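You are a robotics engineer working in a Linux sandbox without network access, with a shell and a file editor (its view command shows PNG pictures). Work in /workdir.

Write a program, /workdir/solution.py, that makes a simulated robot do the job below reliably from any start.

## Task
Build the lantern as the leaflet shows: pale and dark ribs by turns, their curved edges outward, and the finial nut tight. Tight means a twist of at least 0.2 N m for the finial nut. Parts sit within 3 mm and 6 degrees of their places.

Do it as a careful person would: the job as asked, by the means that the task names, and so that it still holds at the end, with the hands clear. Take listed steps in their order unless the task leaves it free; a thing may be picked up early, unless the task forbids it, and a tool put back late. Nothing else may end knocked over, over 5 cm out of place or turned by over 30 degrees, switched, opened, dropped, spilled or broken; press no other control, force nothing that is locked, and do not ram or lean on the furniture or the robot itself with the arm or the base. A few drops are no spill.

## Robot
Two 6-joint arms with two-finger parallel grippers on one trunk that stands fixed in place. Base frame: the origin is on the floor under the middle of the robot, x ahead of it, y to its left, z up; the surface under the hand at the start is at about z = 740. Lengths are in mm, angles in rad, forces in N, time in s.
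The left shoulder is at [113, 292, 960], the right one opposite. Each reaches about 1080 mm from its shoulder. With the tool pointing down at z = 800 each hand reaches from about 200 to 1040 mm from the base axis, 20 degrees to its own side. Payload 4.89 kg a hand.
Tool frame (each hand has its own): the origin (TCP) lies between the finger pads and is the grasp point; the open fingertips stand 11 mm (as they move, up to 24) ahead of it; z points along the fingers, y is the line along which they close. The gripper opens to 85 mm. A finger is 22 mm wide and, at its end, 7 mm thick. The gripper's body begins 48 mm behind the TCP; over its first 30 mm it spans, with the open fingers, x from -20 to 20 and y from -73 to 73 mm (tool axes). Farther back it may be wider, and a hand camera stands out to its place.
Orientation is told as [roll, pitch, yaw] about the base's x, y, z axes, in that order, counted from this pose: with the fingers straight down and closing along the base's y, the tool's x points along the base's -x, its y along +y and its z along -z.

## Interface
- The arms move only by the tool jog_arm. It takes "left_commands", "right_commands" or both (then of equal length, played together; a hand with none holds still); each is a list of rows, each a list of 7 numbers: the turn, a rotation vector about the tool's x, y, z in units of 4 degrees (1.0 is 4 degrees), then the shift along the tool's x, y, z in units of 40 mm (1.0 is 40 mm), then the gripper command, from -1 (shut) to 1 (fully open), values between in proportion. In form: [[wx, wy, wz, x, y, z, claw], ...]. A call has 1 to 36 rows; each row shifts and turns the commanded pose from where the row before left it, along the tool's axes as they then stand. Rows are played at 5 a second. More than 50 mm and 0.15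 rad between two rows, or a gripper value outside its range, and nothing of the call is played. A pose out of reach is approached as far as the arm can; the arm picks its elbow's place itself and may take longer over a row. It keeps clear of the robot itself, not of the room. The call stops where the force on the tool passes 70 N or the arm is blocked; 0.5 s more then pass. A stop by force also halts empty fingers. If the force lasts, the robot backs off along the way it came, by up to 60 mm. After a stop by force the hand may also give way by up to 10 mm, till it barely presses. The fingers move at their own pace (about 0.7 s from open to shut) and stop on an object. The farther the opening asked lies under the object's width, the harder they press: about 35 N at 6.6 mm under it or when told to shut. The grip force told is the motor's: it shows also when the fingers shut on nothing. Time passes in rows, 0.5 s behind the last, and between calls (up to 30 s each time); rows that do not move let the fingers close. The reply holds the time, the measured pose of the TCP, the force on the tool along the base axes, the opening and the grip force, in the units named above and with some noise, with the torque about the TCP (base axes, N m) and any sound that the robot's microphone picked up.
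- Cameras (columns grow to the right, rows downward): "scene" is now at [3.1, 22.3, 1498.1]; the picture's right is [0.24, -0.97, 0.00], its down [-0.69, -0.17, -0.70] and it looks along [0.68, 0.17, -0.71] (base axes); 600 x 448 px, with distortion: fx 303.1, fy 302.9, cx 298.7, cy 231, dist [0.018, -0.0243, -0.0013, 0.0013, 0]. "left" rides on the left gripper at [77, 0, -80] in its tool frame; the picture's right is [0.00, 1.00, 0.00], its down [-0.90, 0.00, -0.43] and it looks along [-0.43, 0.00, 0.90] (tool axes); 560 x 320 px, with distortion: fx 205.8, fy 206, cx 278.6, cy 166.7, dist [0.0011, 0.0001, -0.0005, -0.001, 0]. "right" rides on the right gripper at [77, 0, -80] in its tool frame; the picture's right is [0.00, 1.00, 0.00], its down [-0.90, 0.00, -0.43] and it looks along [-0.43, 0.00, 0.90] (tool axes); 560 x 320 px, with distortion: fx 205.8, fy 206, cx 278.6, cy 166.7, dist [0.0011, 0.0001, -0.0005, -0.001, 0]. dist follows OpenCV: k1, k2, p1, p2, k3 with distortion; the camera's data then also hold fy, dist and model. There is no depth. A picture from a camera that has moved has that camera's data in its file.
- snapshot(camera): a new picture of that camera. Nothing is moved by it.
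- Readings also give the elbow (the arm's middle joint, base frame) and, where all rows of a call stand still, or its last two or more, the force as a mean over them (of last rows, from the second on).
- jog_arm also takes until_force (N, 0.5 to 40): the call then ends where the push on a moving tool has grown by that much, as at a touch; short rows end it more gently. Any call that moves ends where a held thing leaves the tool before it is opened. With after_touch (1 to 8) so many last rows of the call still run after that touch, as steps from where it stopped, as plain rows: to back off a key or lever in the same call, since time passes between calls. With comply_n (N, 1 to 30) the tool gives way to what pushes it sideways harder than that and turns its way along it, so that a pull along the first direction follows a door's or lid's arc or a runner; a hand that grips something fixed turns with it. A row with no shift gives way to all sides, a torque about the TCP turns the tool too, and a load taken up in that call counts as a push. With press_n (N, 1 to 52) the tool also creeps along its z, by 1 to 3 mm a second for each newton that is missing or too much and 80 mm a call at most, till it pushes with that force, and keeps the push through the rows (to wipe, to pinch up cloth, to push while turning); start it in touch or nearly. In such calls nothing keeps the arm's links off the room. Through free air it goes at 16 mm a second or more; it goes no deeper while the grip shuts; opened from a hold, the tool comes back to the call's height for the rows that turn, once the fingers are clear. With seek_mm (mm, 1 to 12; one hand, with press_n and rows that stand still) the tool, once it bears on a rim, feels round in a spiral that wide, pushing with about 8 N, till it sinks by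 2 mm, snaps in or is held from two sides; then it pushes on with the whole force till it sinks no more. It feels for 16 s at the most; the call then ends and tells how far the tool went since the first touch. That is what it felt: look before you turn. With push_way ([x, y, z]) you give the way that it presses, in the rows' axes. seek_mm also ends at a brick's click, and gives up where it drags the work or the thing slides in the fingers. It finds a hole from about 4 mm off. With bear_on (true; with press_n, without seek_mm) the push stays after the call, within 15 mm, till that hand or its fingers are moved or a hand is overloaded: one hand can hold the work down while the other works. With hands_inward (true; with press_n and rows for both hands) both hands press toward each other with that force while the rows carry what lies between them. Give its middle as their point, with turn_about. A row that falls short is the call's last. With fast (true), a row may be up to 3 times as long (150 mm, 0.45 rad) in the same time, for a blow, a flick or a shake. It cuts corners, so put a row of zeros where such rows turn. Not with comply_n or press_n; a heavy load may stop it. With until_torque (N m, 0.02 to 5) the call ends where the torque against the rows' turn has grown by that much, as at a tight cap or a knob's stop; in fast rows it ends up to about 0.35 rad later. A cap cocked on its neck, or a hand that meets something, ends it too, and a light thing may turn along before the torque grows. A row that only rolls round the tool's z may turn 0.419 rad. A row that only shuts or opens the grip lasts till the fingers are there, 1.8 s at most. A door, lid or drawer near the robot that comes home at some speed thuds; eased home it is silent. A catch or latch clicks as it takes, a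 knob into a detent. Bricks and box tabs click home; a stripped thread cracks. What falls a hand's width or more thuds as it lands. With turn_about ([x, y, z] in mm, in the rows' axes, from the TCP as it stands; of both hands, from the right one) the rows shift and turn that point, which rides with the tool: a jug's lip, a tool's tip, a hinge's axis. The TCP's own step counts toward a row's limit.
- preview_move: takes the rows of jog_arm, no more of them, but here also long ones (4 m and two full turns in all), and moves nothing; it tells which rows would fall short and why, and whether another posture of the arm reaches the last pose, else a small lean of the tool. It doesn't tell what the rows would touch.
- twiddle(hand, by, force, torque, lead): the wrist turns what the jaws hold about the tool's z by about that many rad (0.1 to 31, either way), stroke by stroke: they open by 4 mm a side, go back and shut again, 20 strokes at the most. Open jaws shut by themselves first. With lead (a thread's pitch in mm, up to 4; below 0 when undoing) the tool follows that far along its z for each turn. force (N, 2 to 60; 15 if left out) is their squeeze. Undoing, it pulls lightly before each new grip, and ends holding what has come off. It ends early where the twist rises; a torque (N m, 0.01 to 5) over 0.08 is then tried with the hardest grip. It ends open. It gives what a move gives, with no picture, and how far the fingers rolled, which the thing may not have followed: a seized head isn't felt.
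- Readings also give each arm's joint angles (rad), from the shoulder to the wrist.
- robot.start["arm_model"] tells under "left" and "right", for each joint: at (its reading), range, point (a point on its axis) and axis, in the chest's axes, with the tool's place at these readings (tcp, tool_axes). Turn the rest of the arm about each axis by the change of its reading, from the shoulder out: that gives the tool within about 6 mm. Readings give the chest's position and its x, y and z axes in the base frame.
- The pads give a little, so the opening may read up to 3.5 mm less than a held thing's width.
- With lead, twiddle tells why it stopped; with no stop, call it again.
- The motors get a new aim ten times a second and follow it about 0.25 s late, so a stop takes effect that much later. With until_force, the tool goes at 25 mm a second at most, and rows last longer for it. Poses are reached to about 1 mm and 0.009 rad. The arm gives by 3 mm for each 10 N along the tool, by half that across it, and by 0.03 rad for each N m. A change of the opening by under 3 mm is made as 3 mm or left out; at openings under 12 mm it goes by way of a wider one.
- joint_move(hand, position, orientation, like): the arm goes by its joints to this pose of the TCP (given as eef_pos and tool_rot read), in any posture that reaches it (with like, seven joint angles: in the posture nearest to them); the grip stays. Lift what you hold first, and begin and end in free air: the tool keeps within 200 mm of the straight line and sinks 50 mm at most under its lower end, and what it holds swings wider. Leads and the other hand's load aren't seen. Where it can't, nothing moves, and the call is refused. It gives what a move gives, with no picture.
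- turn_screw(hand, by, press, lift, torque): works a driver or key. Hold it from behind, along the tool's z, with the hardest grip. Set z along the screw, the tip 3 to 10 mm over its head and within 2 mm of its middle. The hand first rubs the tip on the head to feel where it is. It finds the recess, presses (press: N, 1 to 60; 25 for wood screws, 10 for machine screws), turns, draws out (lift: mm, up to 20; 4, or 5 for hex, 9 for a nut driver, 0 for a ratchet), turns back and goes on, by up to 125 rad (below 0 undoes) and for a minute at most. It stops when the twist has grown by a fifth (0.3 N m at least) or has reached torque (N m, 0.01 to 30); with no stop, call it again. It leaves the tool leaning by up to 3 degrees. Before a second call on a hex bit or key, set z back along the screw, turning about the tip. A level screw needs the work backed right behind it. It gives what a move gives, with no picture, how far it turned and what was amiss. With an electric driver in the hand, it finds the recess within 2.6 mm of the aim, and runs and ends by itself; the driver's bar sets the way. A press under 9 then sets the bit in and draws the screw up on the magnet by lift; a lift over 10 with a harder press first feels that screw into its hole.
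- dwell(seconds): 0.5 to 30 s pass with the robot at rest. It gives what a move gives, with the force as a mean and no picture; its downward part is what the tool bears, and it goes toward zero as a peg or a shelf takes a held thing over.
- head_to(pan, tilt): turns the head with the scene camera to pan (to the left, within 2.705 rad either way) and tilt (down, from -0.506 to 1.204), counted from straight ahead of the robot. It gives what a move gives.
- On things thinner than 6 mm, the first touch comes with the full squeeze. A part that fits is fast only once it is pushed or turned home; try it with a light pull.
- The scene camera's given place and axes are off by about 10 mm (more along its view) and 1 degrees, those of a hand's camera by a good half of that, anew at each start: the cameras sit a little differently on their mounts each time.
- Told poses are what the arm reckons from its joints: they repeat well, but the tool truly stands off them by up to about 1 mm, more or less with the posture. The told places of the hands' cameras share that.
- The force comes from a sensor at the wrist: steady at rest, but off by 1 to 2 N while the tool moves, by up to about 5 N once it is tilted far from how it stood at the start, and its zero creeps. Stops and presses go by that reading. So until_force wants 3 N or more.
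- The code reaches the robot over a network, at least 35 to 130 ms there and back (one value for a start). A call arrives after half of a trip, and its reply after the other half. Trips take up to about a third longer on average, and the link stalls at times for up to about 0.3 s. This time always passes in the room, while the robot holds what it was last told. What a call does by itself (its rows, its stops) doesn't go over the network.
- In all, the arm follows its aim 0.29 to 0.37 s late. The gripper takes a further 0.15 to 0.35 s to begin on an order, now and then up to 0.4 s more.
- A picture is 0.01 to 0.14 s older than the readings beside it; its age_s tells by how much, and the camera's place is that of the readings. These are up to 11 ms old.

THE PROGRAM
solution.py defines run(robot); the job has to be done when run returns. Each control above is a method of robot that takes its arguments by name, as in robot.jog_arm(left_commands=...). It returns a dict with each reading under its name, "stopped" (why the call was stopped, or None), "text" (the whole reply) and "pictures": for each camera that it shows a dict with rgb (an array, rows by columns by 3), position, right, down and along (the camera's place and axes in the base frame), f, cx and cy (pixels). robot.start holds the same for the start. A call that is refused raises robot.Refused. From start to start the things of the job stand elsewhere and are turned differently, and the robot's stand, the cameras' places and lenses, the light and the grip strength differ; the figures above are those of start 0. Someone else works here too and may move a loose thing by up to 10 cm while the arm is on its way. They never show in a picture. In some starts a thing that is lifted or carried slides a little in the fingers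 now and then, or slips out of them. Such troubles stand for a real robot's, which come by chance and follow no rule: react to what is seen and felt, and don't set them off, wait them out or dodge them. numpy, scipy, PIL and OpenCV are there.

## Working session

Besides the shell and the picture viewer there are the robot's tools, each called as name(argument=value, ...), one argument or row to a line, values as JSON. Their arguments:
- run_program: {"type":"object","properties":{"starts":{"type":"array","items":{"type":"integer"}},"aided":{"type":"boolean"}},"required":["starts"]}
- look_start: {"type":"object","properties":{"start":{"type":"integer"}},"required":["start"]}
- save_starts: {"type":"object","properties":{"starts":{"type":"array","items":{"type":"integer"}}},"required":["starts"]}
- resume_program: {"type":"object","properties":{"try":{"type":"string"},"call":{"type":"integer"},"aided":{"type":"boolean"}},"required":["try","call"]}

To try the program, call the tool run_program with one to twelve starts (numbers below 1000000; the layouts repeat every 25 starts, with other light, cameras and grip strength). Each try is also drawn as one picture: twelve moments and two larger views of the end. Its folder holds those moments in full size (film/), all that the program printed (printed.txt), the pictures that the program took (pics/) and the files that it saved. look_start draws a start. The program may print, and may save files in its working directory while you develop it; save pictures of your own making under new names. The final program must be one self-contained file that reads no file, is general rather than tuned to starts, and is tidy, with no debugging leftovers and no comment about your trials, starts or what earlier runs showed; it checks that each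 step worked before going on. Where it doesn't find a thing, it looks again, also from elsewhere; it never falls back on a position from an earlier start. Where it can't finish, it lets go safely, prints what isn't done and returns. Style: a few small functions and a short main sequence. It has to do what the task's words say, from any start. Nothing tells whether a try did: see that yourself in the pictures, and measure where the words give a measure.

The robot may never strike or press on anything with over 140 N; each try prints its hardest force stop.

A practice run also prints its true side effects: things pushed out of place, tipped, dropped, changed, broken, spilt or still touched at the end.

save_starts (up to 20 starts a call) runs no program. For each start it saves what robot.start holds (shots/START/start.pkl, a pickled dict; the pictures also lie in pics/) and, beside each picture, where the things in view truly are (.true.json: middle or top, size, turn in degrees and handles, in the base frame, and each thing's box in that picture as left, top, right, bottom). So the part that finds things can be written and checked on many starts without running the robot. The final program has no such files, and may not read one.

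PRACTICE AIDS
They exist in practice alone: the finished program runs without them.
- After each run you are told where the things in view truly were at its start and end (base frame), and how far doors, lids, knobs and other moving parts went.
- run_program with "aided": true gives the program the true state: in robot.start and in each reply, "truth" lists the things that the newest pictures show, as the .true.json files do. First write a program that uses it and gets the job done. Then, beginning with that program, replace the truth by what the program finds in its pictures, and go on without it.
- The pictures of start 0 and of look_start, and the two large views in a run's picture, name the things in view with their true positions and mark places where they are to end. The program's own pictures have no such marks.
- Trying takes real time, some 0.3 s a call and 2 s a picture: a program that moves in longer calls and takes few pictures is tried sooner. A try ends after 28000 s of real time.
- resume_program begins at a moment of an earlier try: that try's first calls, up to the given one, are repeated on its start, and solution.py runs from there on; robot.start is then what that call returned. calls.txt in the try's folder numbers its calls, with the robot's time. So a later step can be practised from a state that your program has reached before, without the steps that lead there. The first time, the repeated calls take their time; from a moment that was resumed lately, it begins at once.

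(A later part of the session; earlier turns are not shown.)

View /workdir/v/a.png

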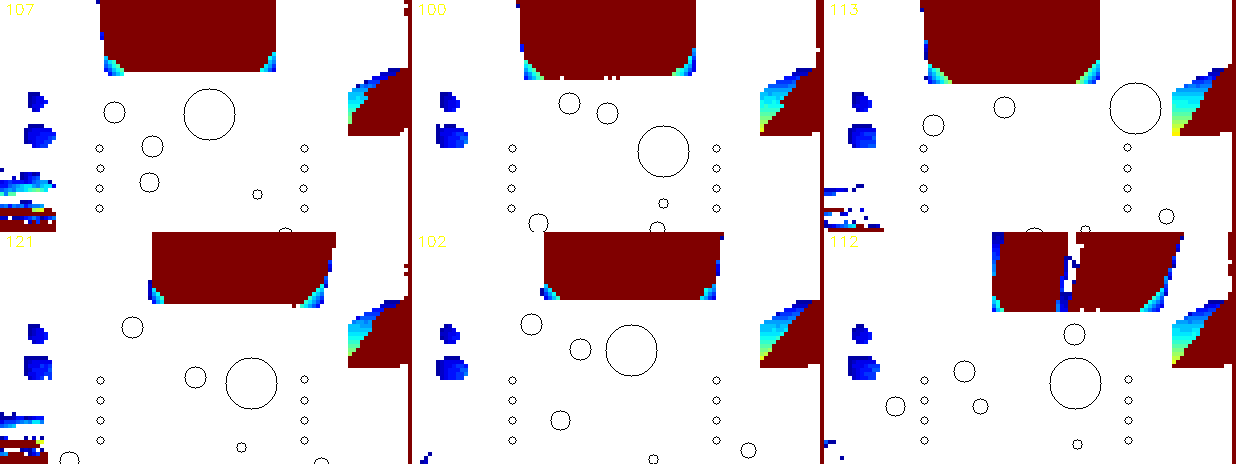

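```bash
cd /workdir; ls; ls src dev runs; wc -l src/*; cat dev/build.sh; cat dev/wrap.py
```

```text
__pycache__
dev
pics
runs
shots
solution.py
src
start0
v
dev:
build.sh
c1.py
e1.py
e2.py
e3.py
e4.py
head.py
lib.py
logv.py
mont.py
mot.py
p1.py
rect.py
s1.py
s2.py
s3.py
s4.py
s5.py
s6.py
s7.py
see.py
t1.py
t2.py
tab.py
truth.pkl
truth.py
truthposes.py
up.py
wrap.py

runs:
002_start1
004_start1
005_start1
006_start1
007_start1
008_start15
009_start15
010_start15
011_start100
011_start102
011_start106
011_start108
012_start101
012_start104
012_start105
012_start107
012_start112
012_start113
012_start114
012_start117
012_start118
012_start120
012_start121
012_start123
013_start200
013_start201
013_start203
013_start204
013_start209
013_start210
013_start215
013_start216
013_start217
013_start224

src:
a_geom.py
b_see.py
c_bench.py
d_hand.py
e_find.py
f_job.py
  252 src/a_geom.py
  329 src/b_see.py
  330 src/c_bench.py
  118 src/d_hand.py
  159 src/e_find.py
  185 src/f_job.py
 1373 total
#!/bin/sh
# dev/build.sh [extra dev files...]  -> solution.py ; no arguments = clean final build
cd /workdir; cat src/[a-z]_*.py "$@" > solution.py; python3 -c "import ast;ast.parse(open('solution.py').read())" && wc -l solution.py


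# ================================================================ dev only
import pickle, time, traceback
np.set_printoptions(suppress=True, precision=1, linewidth=200)
CALLS, OUT = [], []
def P(*a): OUT.append(' '.join(map(str, a)))
class Proxy:
    def __init__(s, robot):
        s.robot, s.start, s.Refused = robot, robot.start, robot.Refused
        s.last = robot.start; s.truth = {}
    def __getattr__(s, name):
        def call(**k):
            k = s.meddle(name, k) if hasattr(type(s), 'meddle') else k
            try: r = getattr(s.robot, name)(**k)
            except s.Refused as e:
                CALLS.append((name, k, str(e))); P('  REFUSED', name, e); raise
            s.last = r; q = dict(r)
            q['pictures'] = {c: {**p, 'rgb': cv2.imencode('.png', p['rgb'])[1]} for c, p in (r.get('pictures') or {}).items()}
            CALLS.append((name, k, q))
            side = 'right' if 'right_commands' in k else 'left'
            notes = [l for l in r['text'].split('\n') if not l.startswith(('t:', 'left_', 'right_', 'chest', 'head', 'left joints allow', 'right joints allow', 'taken'))]
            P('    #%d t=%.0f %s %s' % (len(CALLS), r['t'], name[:4], side[0]), len(k.get(side + '_commands', [])), {a: b for a, b in k.items() if a in ('until_force', 'press_n', 'by')} or '',
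              np.array(r[side + '_eef_pos']), 'F', np.array(r[side + '_contact_force']), 'gap', r[side + '_finger_gap'], '|'.join(n[:95] for n in notes))
            return r
        return call
def describe(T): return '%s tilt %.1f x %.0f' % (T[:3, 3], tilt_of(T[:3, 2]) / DEG, np.arctan2(T[1, 0], T[0, 0]) / DEG)
def versus(part):
    truth = next((q.get('truth') for n, k, q in CALLS[::-1] if n == 'snapshot'), None)
    c = apply(part.pose, middle_of(part.kind) + X * 3.5 * ('rib' in part.kind))
    near = [t for t in truth or [] if part.kind in t['name']]
    if not near: return ''
    t = min(near, key=lambda t: norm(c - t['centre']))
    return 'ERR %s true tilt %s yaw %s' % (c - t['centre'], t['tilt'], t['yaw'])
def traced(name, show):
    f = globals()[name]
    def g(*a, **k):
        t0 = time.process_time()
        if show is None: P(name, *[x.kind for x in a if isinstance(x, Part)]); return f(*a, **k)
        r = f(*a, **k); P('  %s (%.1fs)' % (name, time.process_time() - t0), show(r, *a)); return r
    globals()[name] = g
for n in ('mount', 'find', 'take', 'put', 'lower', 'hand_over', 'park', 'recover', 'set_down', 'tighten', 'unscrew'): traced(n, None)
for n in ('recognise', 'seek_out'): traced(n, lambda r, bench, part, *a: '%s %.2f %s %s' % (part.kind, r, describe(part.pose), versus(part)))
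traced('shift_of', lambda r, bench, part, v: '%s %.1f like %.2f %s' % (part.kind, r, likeness(part.kind, v, part.pose)[0], versus(part)))
traced('find_foot', lambda r, hand: '%s mount %s %s' % (describe(r[0]), hand.mount[:3, 3], turn_of(hand.mount) / DEG))
traced('follow_foot', lambda r, bench, v: '%s %.2f' % (bench.foot[:3, 3], np.arctan2(bench.foot[1, 0], bench.foot[0, 0]) / DEG))
traced('look_in_hand', lambda r, hand: '%s %s' % (describe(hand.part.pose), versus(hand.part)))
for n in ('plan_seating', 'plan_regrip', 'plan_handover'):
    traced(n, lambda r, bench, part, *a: r and 'lean %.0f width %.0f open %.0f at %s' % (tilt_of(-r[0].pose[:3, 2]) / DEG, r[0].width, r[1], describe(part.pose @ r[0].pose)))
traced('clear_path', lambda r, *a: ' '.join(str(T[:3, 3].round()) for T in r))
_run, _print = run, print
def print(*a): _print(*a); P('PRINT', *a)
def run(robot):
    proxy = Proxy(robot)
    try: _run(proxy)
    except Exception: print(traceback.format_exc()[-1500:])
    finally:
        pickle.dump((robot.start, CALLS), open('log.pkl', 'wb')); open('out.txt', 'w').write('\n'.join(OUT))
        _print('t', proxy.last['t'], 'calls', len(CALLS))
```

```bash
cd /workdir; cat src/a_geom.py src/b_see.py
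```

```text
"""Builds the lantern of the leaflet with the left hand.

Lengths are in mm and angles in rad. A pose is a 4x4 matrix. A part's own frame has its origin
in the middle of its underside and z along its axis; a rib's x points to its curved edge.
"""
from collections import namedtuple
from functools import lru_cache

import cv2
import numpy as np
from scipy import ndimage, sparse
from scipy.spatial.transform import Rotation

X, Y, Z = np.eye(3)
DEG = np.pi / 180

# The kit: radius and height of the round parts, and the height of their seats over the foot's top.
SIZE = {"puck": (25.5, 17), "ring": (21, 12), "shade": (29.5, 98),
        "crown": (66, 20), "roof": (29, 22), "nut": (13.5, 24)}
SEAT = {"puck": 0, "ring": 17, "shade": 0, "crown": 100, "roof": 120, "nut": 142}
FOOT_HEIGHT, BOARD_HEIGHT = 26, 10
ROD_RADIUS, ROD_TOP = 3.5, 154
BOSS_RADIUS, DISC_HEIGHT = 14, 6
SLOT_CIRCLE = 50
RACKS, RACK_SLOTS = (-255, 255), (-45, 5, 55, 105)
RIB_HEIGHT, RIB_TAB, RIB_SHOULDER, RIB_THICKNESS = 124, 15, 115, 6
THREAD_DEPTH, THREAD_PITCH, NUT_TWIST = 7, 1.25, 0.3
STEPS = ["puck", "ring", "shade"] + 4 * ["pale rib"] + 4 * ["dark rib"] + ["crown", "roof", "nut"]

# The left arm: its upright axis at shoulder height, its links and its wrist.
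SHOULDER = np.array([60.0, 420.0, 960.0])
UPPER_ARM, FOREARM, WRIST, WRIST_OFFSET, TOOL_LENGTH = 425, 392, 100, 134, 242
TWIST_LIMIT = 2.85
CAMERA = np.array([77.0, 0, -80])
WIDE_OPEN = 85


class Trouble(Exception):
    """A step didn't work."""


# ---------------------------------------------------------------- poses

def norm(v):
    return np.linalg.norm(v, axis=-1)


def unit(v):
    return np.asarray(v, float) / norm(v)[..., None]


def pose(shift=(0, 0, 0), turn=(0, 0, 0)):
    T = np.eye(4)
    T[:3, :3], T[:3, 3] = Rotation.from_rotvec(np.array(turn, float)).as_matrix(), shift
    return T


def frame(origin, z, x):
    """The pose with this z axis whose x axis comes nearest to x."""
    y = unit(np.cross(z, x))
    T = pose(origin)
    T[:3, :3] = np.c_[np.cross(y, unit(z)), y, unit(z)]
    return T


def inv(T):
    return np.linalg.inv(T)


def apply(T, points):
    return np.asarray(points, float) @ T[:3, :3].T + T[:3, 3]


def turn_of(T):
    return Rotation.from_matrix(T[:3, :3]).as_rotvec()


def tilt_of(direction):
    return np.arccos(np.clip(direction[2], -1, 1))


def up(T, height):
    return pose(Z * height) @ T


def back(T, distance):
    return T @ pose(-Z * distance)


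def heading(angle):
    return np.array([np.cos(angle), np.sin(angle), 0.0])


def around(count, shift=0.0):
    angles = (np.arange(count) + shift) * 2 * np.pi / count
    return np.c_[np.cos(angles), np.sin(angles), np.zeros(count)]


def hand_pose(point, yaw, lean=0.0):
    """The tool at a point, fingers down, then swung toward yaw by lean; its camera lies behind."""
    return pose(point, Z * yaw) @ pose(turn=Y * (np.pi - lean))


# ---------------------------------------------------------------- the arm's shape and reach

def wrist_axes(point, z):
    """The wrist's middle, the normal of the arm's plane and the axis of the fifth joint."""
    middle = point - TOOL_LENGTH * z
    x, y, _ = middle - SHOULDER
    side = heading(np.arctan2(y, x) + np.arcsin(min(1, WRIST_OFFSET / np.hypot(x, y))) + np.pi / 2)
    return middle, side, unit(np.cross(z, side))


def twist_of(T):
    """The angle of the last joint at this pose."""
    fifth = wrist_axes(T[:3, 3], T[:3, 2])[2]
    return np.arctan2(-fifth @ T[:3, 1], -fifth @ T[:3, 0])


def with_twist(point, z, twist):
    return frame(point, z, -wrist_axes(point, z)[2]) @ pose(turn=-Z * twist)


def spare_reach(T):
    """How much farther the arm could stretch at this pose."""
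    middle, side, fifth = wrist_axes(T[:3, 3], T[:3, 2])
    return UPPER_ARM + FOREARM - norm(middle - WRIST * fifth + WRIST_OFFSET * side - SHOULDER)


def reachable(T):
    return spare_reach(T) > 5 and abs(twist_of(T)) < TWIST_LIMIT


def beads(start, end, radius, count):
    """Balls (x, y, z, radius) along a line."""
    return np.c_[np.linspace(start, end, count), np.full(count, radius)]


def block(xs, ys, zs, radius=0.0):
    grid = np.stack(np.meshgrid(xs, ys, zs), -1).reshape(-1, 3)
    return np.c_[grid, np.full(len(grid), radius)]


def arm_balls(T):
    middle, side, fifth = wrist_axes(T[:3, 3], T[:3, 2])
    knee = middle - WRIST * fifth
    end = knee + WRIST_OFFSET * side
    span = min(norm(end - SHOULDER), UPPER_ARM + FOREARM)
    along = unit(end - SHOULDER)
    part = (span ** 2 + UPPER_ARM ** 2 - FOREARM ** 2) / (2 * span)
    elbow = SHOULDER + part * along + np.sqrt(max(0, UPPER_ARM ** 2 - part ** 2)) * np.cross(along, side)
    return np.vstack([beads(middle, knee - 22 * fifth, 43, 7), beads(knee, end + 22 * side, 43, 8),
                      beads(end, elbow, 43, 14)])


def fingertip(gap):
    """How far the fingertips stand ahead of the TCP at this opening."""
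    return np.sqrt(57.15 ** 2 - (gap / 2 - 5.4) ** 2) - 32.7


def finger_balls(gap):
    tip, y = fingertip(gap), gap / 2
    one = np.vstack([block([-10, -3, 3, 10], [y + 1, y + 6], tip - np.array([1, 7, 14, 22]), 1),
                     block([-4, 4], [y + 6], tip - np.array([12, 20, 28, 36]), 7),
                     block([-8, 0, 8], [y + 6, y + 15, y + 24], [tip - 47], 8),
                     beads([0, y + 24, tip - 50], [0, 62, -72 - gap / 4], 8, 7)])
    return np.vstack([one, one * [1, -1, 1, 1]])


BODY_BALLS = np.vstack([block([-10, 0, 10], [-24, -12, 0, 12, 24], [-58], 10),
                        block([-8, 8], [-32, -16, 0, 16, 32], [-74, -90], 12),
                        beads([0, 0, -125], [0, 0, -260], 40, 10),
                        block([-50, -40], [-11, 0, 11], [-91, -104, -118], 8),
                        beads([38, 0, -122], [72, 0, -110], 9, 4), beads([84, -5, -100], [84, 5, -100], 20, 2)])


def part_balls(kind):
    """A carried part as balls in its own frame."""
    if "rib" in kind:
        return block([-10, 4, 17], [0], np.linspace(4, RIB_HEIGHT - 4, 14), 4)
    radius, height = SIZE[kind]
    rim, top = (radius - 3) * around(int(radius)), DISC_HEIGHT if kind == "crown" else height
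    return np.vstack([np.c_[rim + Z * z, np.full(len(rim), 3)] for z in np.linspace(3, top - 3, 2 + top // 15)])


def moved(T, balls):
    return np.c_[apply(T, balls[:, :3]), balls[:, 3]]


def hand_balls(poses, gap, load=()):
    """The hand, what it carries and the arm at each of these poses."""
    balls = np.vstack([BODY_BALLS, finger_balls(gap), *load])
    return np.vstack([part for T in poses for part in (moved(T, balls), arm_balls(T))])


def between(A, B, step=40, angle=0.12):
    """Tool poses from A (left out) to B, such that the last joint keeps within its range."""
    a, b = twist_of(A), twist_of(B)
    swing = norm(A[:3, 2] - B[:3, 2])
    turn = max(norm(turn_of(inv(A) @ B)), abs(b - a)) + swing / 4
    count = int(max(norm(B[:3, 3] - A[:3, 3]) / step, turn / angle)) + 1
    return [with_twist(A[:3, 3] * (1 - s) + B[:3, 3] * s, unit(A[:3, 2] * (1 - s) + B[:3, 2] * s), a + (b - a) * s)
            for s in np.arange(1, count + 1) / count]


# ---------------------------------------------------------------- things to keep clear of

def box(T, low, high):
    """A solid: the way into its own frame, its half sizes, and whether it is round."""
    return inv(T @ pose(np.add(low, high) / 2)), np.subtract(high, low) / 2, False


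def drum(T, radius, low, high):
    return box(T, (-radius, -radius, low), (radius, radius, high))[:2] + (True,)


def corners_of(solid, margin):
    to_solid, half, is_round = solid
    rim = around(16) if is_round else around(4, 0.5) * np.sqrt(2)
    return apply(inv(to_solid), np.vstack([rim + Z, rim - Z]) * (half + margin))


def solids_of(kind, T):
    if "rib" in kind:
        return [box(T, (-14, -3, RIB_TAB), (21, 3, RIB_SHOULDER)), box(T, (-8, -3, 0), (8, 3, RIB_HEIGHT))]
    radius, height = SIZE[kind]
    if kind in ("crown", "roof"):
        return [drum(T, radius, 0, DISC_HEIGHT + (kind == "roof") * 5), drum(T, BOSS_RADIUS, 0, height)]
    return [drum(T, radius, 0, height)]


def finger_solids(T, gap):
    tip, y = fingertip(gap), gap / 2
    return [box(T @ pose(turn=Z * turn), low, high) for turn in (0, np.pi)
            for low, high in (((-11, y, tip - 38), (11, y + 8, tip)), ((-13, y + 1, -75), (13, y + 32, tip - 37)))]


def hand_solids(T, gap):
    return finger_solids(T, gap) + [box(T, (-20, -62, -100), (20, 62, -48)), drum(T, 42, -290, -85),
                                    box(T, (-58, -25, -130), (104, 25, -80))]


def distances(balls, solid):
    to_solid, half, is_round = solid
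    x, y, z = np.abs(apply(to_solid, balls[:, :3])).T
    out = np.array([np.hypot(x, y) - half[0], z - half[2]] if is_round else [x - half[0], y - half[1], z - half[2]])
    return np.sqrt(np.square(np.maximum(out, 0)).sum(0)) + np.minimum(out.max(0), 0) - balls[:, 3]


def clearance(balls, solids):
    """The least distance between these balls and these solids."""
    return min(distances(balls, solid).min() for solid in solids)


# ---------------------------------------------------------------- what the parts look like

# Colours as red, green and blue over those of the wooden work surface.
WOOD, PALE, BROWN, BURNT = (1, 1, 1), (1.05, 1.08, 1.05), (.56, .46, .43), (.4, .35, .33)
GREY, WHITE, CREAM, DUSK = (.37, .42, .53), (1.16, 1.32, 1.65), (1.25, 1.37, 1.55), (.5, .52, .5)
GREEN, BRASS, PINK, BLACK = (.33, .53, .66), (.95, .85, .42), (.97, .88, .88), (.12, .11, .1)
GILT, YELLOW, ORANGE = (.85, .85, .72), (1.12, 1.24, 1.25), (1.25, 1.05, .4)
SIDE_LIGHT = np.array([.6, .55, .47])
CHANNELS = np.array([[1 / 3, 1 / 3, 1 / 3], [-2, 2, 0], [0, -2, 2]])
SMOOTH, RIDGE, GROOVE = (1, 1), (1, 2), (2, 2)

# The range of each part's brightness, and of its green and blue tints at unit brightness.
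TINTS = {"puck": ((.1, .05, .15), (.75, .36, .75)), "ring": ((.6, .08, 0), (2, .3, .6)),
         "shade": ((.15, .025, -.3), (2, .22, .2)), "roof": ((.15, .45, .05), (1, 1.2, .6)),
         "crown": ((.5, -.14, -.2), (2, .09, .06)), "foot": ((.5, -.14, -.3), (2, .2, .1)),
         "nut": ((.3, -.4, -1.5), (2, .12, -.55)), "wood": ((.35, -.2, -.35), (2, .1, .12)),
         "pale rib": ((.3, -.16, -.35), (2, .1, .06)), "dark rib": ((.1, -.7, -.45), (.7, -.16, .1))}


def edges(points, along, normals, colours, seen_with):
    """Rows of a model: a point, the edge's way, the faces to its left and right, and how many must face the eye."""
    columns = [points, along, *normals, *colours, seen_with]
    return np.hstack([np.broadcast_to(c, (len(points), np.shape(c)[-1])) for c in columns])


def turned(*profile):
    """The edges of a turned part, from (radius, height, colour from here on), going up its outside."""
    corners = np.array([p[:2] for p in profile], float)
    ways = unit(np.diff(corners, axis=0))
    rows = []
    for i, (across, rise) in enumerate(ways):
        (r, z), colour = corners[i], profile[i][2]
        if i:
            out, (across0, rise0) = around(int(8 + r)), ways[i - 1]
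            bend = across0 * rise - rise0 * across
            rule = GROOVE if bend < 0 else SMOOTH if 0 < bend < 0.45 else RIDGE
            rows.append(edges(out * r + Z * z, np.cross(Z, out), (out * rise - Z * across, out * rise0 - Z * across0),
                              (colour, profile[i - 1][2]), rule))
        count = int(np.ceil(norm(corners[i + 1] - corners[i]) / 6)) if rise else 0
        for share in (np.arange(count) + 0.5) / max(count, 1):
            r, z = corners[i] * (1 - share) + corners[i + 1] * share
            rows.append(edges(around(40) * r + Z * z, around(40) * across + Z * rise,
                              [around(40, side) * rise - Z * across for side in (-0.5, 0.5)], (colour, colour), SMOOTH))
    return np.vstack(rows)


def outline(corners, face, inside, outside, wall=False):
    """The edges of a polygon that runs anticlockwise on a face; with wall, the face ends there."""
    rows = []
    for a, b in zip(corners, np.roll(corners, -1, 0)):
        count, way = int(np.ceil(norm(b - a) / 7)), unit(b - a)
        points = a + np.outer(np.arange(count) + 0.5, b - a) / count
        rows.append(edges(points, way, (face, np.cross(way, face) if wall else face), (inside, outside), RIDGE))
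    return np.vstack(rows)


def slots(height, face):
    slot = np.array([[-1, -1, 0], [1, -1, 0], [1, 1, 0], [-1, 1, 0]]) * [8.6, 3.4 * face[2], 0] + [SLOT_CIRCLE, 0, height]
    return np.vstack([outline(apply(pose(turn=Z * k * np.pi / 4), slot), face, BLACK, PALE) for k in range(8)])


def rib_model(colour):
    belly = [(21 - 10 * s * s, 65 + 50 * s) for s in np.linspace(-1, 1, 15)]
    shape = [(-8, 0), (8, 0), (8, RIB_TAB), *belly, (8, RIB_SHOULDER), (8, RIB_HEIGHT), (-8, RIB_HEIGHT),
             (-8, RIB_SHOULDER), (-14, RIB_SHOULDER), (-14, RIB_TAB), (-8, RIB_TAB)]
    holes = [around(4)[:, :2] * r * 1.4 + (3, 65 + 13 * k) for k, r in zip(range(-2, 3), (2, 3, 4, 3, 2))]
    rows = []
    for side in (-1, 1):
        on_face = lambda flat: np.insert(np.array(flat, float)[::-side], 1, 3 * side, axis=1)
        rows.append(outline(on_face(shape), Y * side, colour, BURNT, wall=True))
        rows += [outline(on_face(hole), Y * side, BLACK, colour) for hole in holes]
    return np.vstack(rows)


MODELS = {
    "foot": np.vstack([turned((0, -20, BURNT), (66, -20, BURNT), (66, 0, PALE), (ROD_RADIUS, 0, BRASS),
                              (ROD_RADIUS, ROD_TOP, BRASS), (0, ROD_TOP)), slots(0, Z)]),
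    "puck": turned((0, 0, BLACK), (4, 0, GREY), (25.5, 0, GREY), (25.5, 17, GREY), (11, 17, GILT), (8, 17, GREY),
                   (4, 17, BLACK), (0, 17)),
    "ring": turned((0, 0, BURNT), (4, 0, WHITE), (21, 0, WHITE), (21, 12, WHITE), (16.7, 12, YELLOW), (12.5, 12, WHITE),
                   (4, 12, BURNT), (0, 12)),
    "shade": turned((0, 0, DUSK), (26.5, 0, CREAM), (29.5, 0, CREAM), (29.5, 98, CREAM), (26.5, 98, DUSK), (0, 98)),
    "crown": np.vstack([turned((0, 0, PALE), (66, 0, BURNT), (66, DISC_HEIGHT, PALE), (BOSS_RADIUS, DISC_HEIGHT, PINK),
                               (BOSS_RADIUS, 20, PINK), (4, 20, BLACK), (0, 20)), slots(DISC_HEIGHT, Z), slots(0, -Z)]),
    "roof": turned((0, 0, BLACK), (4, 0, GREEN), (29, 0, GREEN), (29, 7, GREEN), (9, 22, GREEN), (4, 22, BLACK), (0, 22)),
    "nut": turned((0, 5.5, ORANGE), (13, 5.5, ORANGE), (13, 16.5, BRASS), (10.8, 20.6, BRASS), (6.8, 23.3, BRASS),
                  (2.7, 24.7, BRASS), (0, 25)),
    "pale rib": rib_model(PALE), "dark rib": rib_model(BROWN)}


# ---------------------------------------------------------------- pictures

class View:
    """A picture of the hand's camera, its colours counted against the wood in it."""

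    def __init__(self, picture, tool, gap, mount):
        self.told = pose(picture["position"])
        self.told[:3, :3] = np.transpose([picture["right"], picture["down"], picture["along"]])
        self.mount, self.lens = mount, picture
        rgb = picture["rgb"].astype(np.float32)
        red, green, blue = rgb.transpose(2, 0, 1)
        wood = rgb[(green > 0.72 * red) & (blue < 0.88 * green) & (blue > 0.45 * red) & (red > np.median(red))]
        self.colour = (rgb / np.median(wood if len(wood) else rgb[0], axis=0) @ CHANNELS.T).astype(np.float32)
        self.fingers, self.blurs = finger_solids(tool, gap), {}
        self.ignore()

    @property
    def eye(self):
        return self.told @ self.mount

    def project(self, points):
        q, lens = apply(inv(self.eye), points), self.lens
        x, y = (np.clip(q[..., i] / np.maximum(q[..., 2], 1), -2, 2) for i in (0, 1))
        k1, k2, p1, p2 = lens["dist"][:4]
        r2 = x * x + y * y
        grow = 1 + r2 * (k1 + k2 * r2) + 2 * p1 * y + 2 * p2 * x
        return np.stack([(x * grow + p2 * r2) * lens["f"] + lens["cx"], (y * grow + p1 * r2) * lens["fy"] + lens["cy"]], -1)

    def ignore(self, solids=()):
        """From now on, leaves out the pixels that show the fingers or these solids."""
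        self.free = np.ones(self.colour.shape[:2], np.uint8)
        for solid in [*self.fingers, *solids]:
            corners = np.rint(self.project(corners_of(solid, 1.2))).astype(np.int32)
            cv2.fillConvexPoly(self.free, cv2.convexHull(corners), 0)

    def shows(self, pixels):
        return lookup(self.free, pixels) > 0

    def coloured(self, kind):
        """The pixels that have the colour of this kind of part."""
        colour = self.blurred(1)
        return cv2.inRange(np.dstack([colour[..., 0], colour[..., 1:] / np.maximum(colour[..., :1], 0.25)]), *TINTS[kind])

    def blurred(self, step):
        if step not in self.blurs:
            self.blurs[step] = cv2.GaussianBlur(self.colour, (0, 0), 0.5 * step + 0.2)
        return self.blurs[step]


def lookup(image, pixels):
    """The image's values at any array of pixel places; zero outside it."""
    flat = pixels.reshape(-1, 2).astype(np.float32)
    padded = np.resize(flat, (len(flat) // 1024 + 1, 1024, 2))
    values = cv2.remap(image, padded, None, cv2.INTER_LINEAR).reshape(-1, *image.shape[2:])
    return values[:len(flat)].reshape(pixels.shape[:-1] + image.shape[2:])


# ---------------------------------------------------------------- fitting a model's edges to pictures

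def match(view, model, poses, step, reach=4):
    """Seeks each visible edge point of the model at each pose along its normal, in steps of so many pixels.

    Gives for each: the pose's number, the point and the normal in the part's frame, how far off the edge
    was found (mm), a weight for that, how well the edge shows in place (0 to 1) and how well it should.
    """
    R, origin = poses[:, :3, :3], poses[:, :3, 3]
    eye = np.einsum("hji,hj->hi", R, view.eye[:3, 3] - origin)
    left, right = (eye @ n.T > (n * model[:, :3]).sum(1) for n in (model[:, 6:9], model[:, 9:12]))
    count = left.astype(np.int8) + right
    k, i = np.nonzero((count >= model[:, 18]) & (count <= model[:, 19]))
    world = lambda local: np.einsum("nij,nj->ni", R[k], local) + origin[k]
    pixel = view.project(world(model[i, :3]))
    shown = view.shows(pixel)
    k, i, pixel = k[shown], i[shown], pixel[shown]
    row = model[i]
    point, ray = row[:, :3], row[:, :3] - eye[k]
    across = np.cross(row[:, 3:6], unit(ray))
    normal = unit(across + 1e-9)
    way = view.project(world(point + normal)) - pixel
    lit = lambda n, colour: colour * (SIDE_LIGHT + (1 - SIDE_LIGHT) * (R[k, 2] * n).sum(1, keepdims=True))
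    contrast = (np.where(left[k, i, None], lit(row[:, 6:9], row[:, 12:15]), WOOD)
                - np.where(right[k, i, None], lit(row[:, 9:12], row[:, 15:18]), WOOD)) @ CHANNELS.T
    contrast[:, 0] -= np.clip(contrast[:, 0], -0.15, 0.15)
    size = norm(contrast) + 0.05
    places = np.arange(-reach - 1, reach + 2) * step
    colours = lookup(view.blurred(step), pixel[:, None] + unit(way + 1e-9)[:, None] * places[:, None])
    profile = np.einsum("nsc,nc->ns", colours, contrast / size[:, None] ** 2)
    rise = profile[:, 2:] - profile[:, :-2]
    strength = np.clip(rise / (0.2 * min(step, 2)), 0, 1)
    best = np.argmax(np.sqrt(np.clip(rise, 0, 1)) / (1 + (np.arange(-reach, reach + 1) / (1.5 * reach)) ** 2), 1)
    n, middle = np.arange(len(k)), np.clip(best, 1, 2 * reach - 1)
    a, b, c = (rise[n, middle + d] for d in (-1, 0, 1))
    off = middle - reach + np.clip((c - a) / np.maximum(2 * (2 * b - a - c), 1e-6), -1, 1)
    due = norm(across) * np.minimum(size / 0.5, 1)
    weight = due * strength[n, best] / (1 + (off / 2) ** 2) * (norm(way) / step) ** 2
    return k, point, normal, off * step / (norm(way) + 1e-6), weight, strength[:, reach] / (1 + (off / 2) ** 2), due


def sums(k, count, values):
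    return sparse.csr_matrix((np.ones(len(k)), (k, np.arange(len(k)))), (count, len(k))) @ values


def fit(kind, views, starts, steps=(2, 2, 1, 1, 1), slack=(30, 30, 30, 0.5, 0.5, 0.5), thin=1, axes=np.eye(3)):
    """Draws each start pose onto the edges in the views; slack is how far it may well shift and turn on the axes."""
    poses, centre = np.array(starts, float).reshape(-1, 4, 4), middle_of(kind)
    scaled = np.kron(np.eye(2), axes) / slack
    stiff, gone = scaled @ scaled.T, np.zeros((len(poses), 6))
    for step in steps:
        k, point, normal, off, weight = map(np.concatenate, list(zip(*(match(v, MODELS[kind][::thin], poses, step)
                                                                       for v in views)))[:5])
        rows = np.c_[normal, np.cross(point - centre, normal), off]
        total = sums(k, len(poses), ((weight[:, None] * rows[:, :6])[:, :, None] * rows[:, None]).reshape(-1, 42))
        total = total.reshape(-1, 6, 7)
        change = np.linalg.solve(total[..., :6] + stiff, (total[..., 6] - gone @ stiff)[..., None])[..., 0]
        move = np.tile(np.eye(4), (len(poses), 1, 1))
        move[:, :3, :3] = Rotation.from_rotvec(change[:, 3:]).as_matrix()
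        move[:, :3, 3] = centre + change[:, :3] - move[:, :3, :3] @ centre
        poses, gone = poses @ move, gone + change
    return poses


def inner_points(kind):
    if "rib" in kind:
        return block([-7, 10], [0], [30, 52, 78, 100])[:, :3]
    if kind == "shade":
        return np.outer([15, 30, 50, 68, 83], Z)
    radius, height = {"puck": (18, 8), "ring": (15, 6), "roof": (20, 7), "nut": (5, 14)}.get(kind, (30, 2))
    return around(6) * radius + Z * height


def tinted(kind, views, points):
    """The share of each group of points at which the views show the part's colour."""
    total = count = 0
    for view in views:
        pixels = view.project(points)
        total = total + (lookup(view.coloured(kind) * view.free, pixels) > 0).sum(-1)
        count = count + view.shows(pixels).sum(-1)
    return (total + 0.7) / (count + 1)


def likeness(kind, views, poses, step=1, thin=1):
    """The share of the model's edges that the views show at each pose; less if it is hidden or off colour."""
    poses = np.reshape(poses, (-1, 4, 4))
    k, *_, shown, due = map(np.concatenate, zip(*(match(v, MODELS[kind][::thin], poses, step, 2) for v in views)))
    share = sums(k, len(poses), shown * due) / (sums(k, len(poses), due) + 5 * len(views) / thin)
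    inside = np.einsum("hij,pj->hpi", poses[:, :3, :3], inner_points(kind)) + poses[:, None, :3, 3]
    return share * np.minimum(0.3 + tinted(kind, views, inside), 1)


def middle_of(kind):
    return Z * (0 if kind == "foot" else RIB_HEIGHT / 2 if "rib" in kind else SIZE[kind][1] / 2)


def calibrate(views, foot):
    """Fits the foot's pose and the camera's true place on its mount, which all views share."""
    mount = views[0].mount
    stiff = np.diag(1 / np.square([50, 50, 50, 1e-4, 1e-4, 1, 10, 10, 10, 0.02, 0.02, 0.02]))
    for step in (3, 3, 2, 2, 2, 1, 1, 1, 1):
        A, b = stiff.copy(), np.zeros(12)
        for view in views:
            _, point, normal, off, weight, *_ = match(view, MODELS["foot"], foot[None], step)
            to_eye = inv(view.eye) @ foot
            seen, facing = apply(to_eye, point), normal @ to_eye[:3, :3].T
            rows = np.c_[normal, np.cross(point, normal), -facing, -np.cross(seen, facing)]
            A, b = A + rows.T * weight @ rows, b + rows.T * weight @ off
        change = np.linalg.solve(A, b)
        foot = foot @ pose(change[:3], Z * change[5])
        mount[:] = mount @ pose(change[6:9], change[9:])
        for view in views:
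            view.ignore()
    return foot


# ---------------------------------------------------------------- searching for a part

def busy(views, points):
    """How much of an edge the views show near each point."""
    total = count = 0
    for view in views:
        slope = np.sqrt(np.square(np.gradient(view.blurred(1), axis=(0, 1))).sum((0, 3)))
        pixels = view.project(points)
        near = cv2.GaussianBlur(np.clip(slope / 0.04 - 0.7, 0, 1) * view.free, (0, 0), 3)
        total, count = total + np.sqrt(lookup(near, pixels)), count + view.shows(pixels)
    return total / (count + 0.5)


def lies(kind, tips):
    """The part's poses over a spot of a level surface, tipped by these angles, in all directions."""
    spins = {"foot": (0, 15, 30), "crown": (0, 15, 30)}.get(kind, (0, 90, 180, 270) if "rib" in kind else (0,))
    poses = []
    for tip in tips:
        count = max(1, round(np.sin(tip * DEG) * (16 if "rib" in kind or kind == "shade" else 8)))
        for turn in np.arange(count) * 2 * np.pi / count:
            for spin in spins:
                T = pose(turn=Z * turn) @ pose(turn=X * tip * DEG) @ pose(turn=Z * spin * DEG) @ pose(-middle_of(kind))
                poses.append(pose(-Z * apply(T, MODELS[kind][:, :3])[:, 2].min()) @ T)
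    return np.array(poses)


def flipped(kind, T):
    return T @ pose(2 * middle_of(kind), X * np.pi)


def search(kind, views, spots, tips, tries):
    """The likeliest poses of a part that rests somewhere near these spots, best first, and their likeness."""
    turns = lies(kind, tips)
    sharp = MODELS[kind][MODELS[kind][:, 19] == 2, :3]
    marks = np.array([apply(T, sharp[np.linspace(0, len(sharp) - 1, 13).astype(int)]) for T in turns])
    inside = np.array([apply(T, inner_points(kind)) for T in turns])
    promise = busy(views, spots[:, None, None] + marks).mean(2) * (0.1 + tinted(kind, views, spots[:, None, None] + inside))
    at, way = np.unravel_index(np.argsort(-promise, axis=None)[:tries], promise.shape)
    poses = turns[way]
    poses[:, :3, 3] += spots[at]
    thin = 7 if len(MODELS[kind]) > 500 else 3
    poses = np.concatenate([fit(kind, views, batch, (3, 3, 2), (20, 20, 20, 0.1, 0.1, 0.1), thin)
                            for batch in np.array_split(poses, len(poses) // 500 + 1)])
    poses = fit(kind, views, poses[np.argsort(-likeness(kind, views, poses, 2, thin))[:40]])
    score = likeness(kind, views, poses)
    return poses[np.argsort(-score)], np.sort(score)[::-1]


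def levelled(kind, T):
    """The nearest pose in which the part would rest on a level surface."""
    axis = T[:3, np.argmax(np.abs(T[2, :3]))] if "rib" in kind else T[:3, 2]
    if tilt_of(np.abs(axis)) > 45 * DEG:
        axis = unit(Z - axis * axis[2])
    middle = apply(T, middle_of(kind))
    return pose(middle, np.cross(axis * np.sign(axis[2]), Z)) @ pose(-middle) @ T


def refine(kind, views, T):
    """The pose near T that the views show best, and its likeness; a level pose is favoured."""
    free = fit(kind, views, T)[0]
    level = levelled(kind, free)
    level = fit(kind, views, level, (1, 1, 1), (9, 9, 9, 1e-5, 1e-5, 0.05), axes=level[:3, :3].T)[0]
    free_score, level_score = likeness(kind, views, [free, level])
    return (level, level_score) if level_score > free_score - (0.08 if kind == "nut" else 0.025) else (free, free_score)
```

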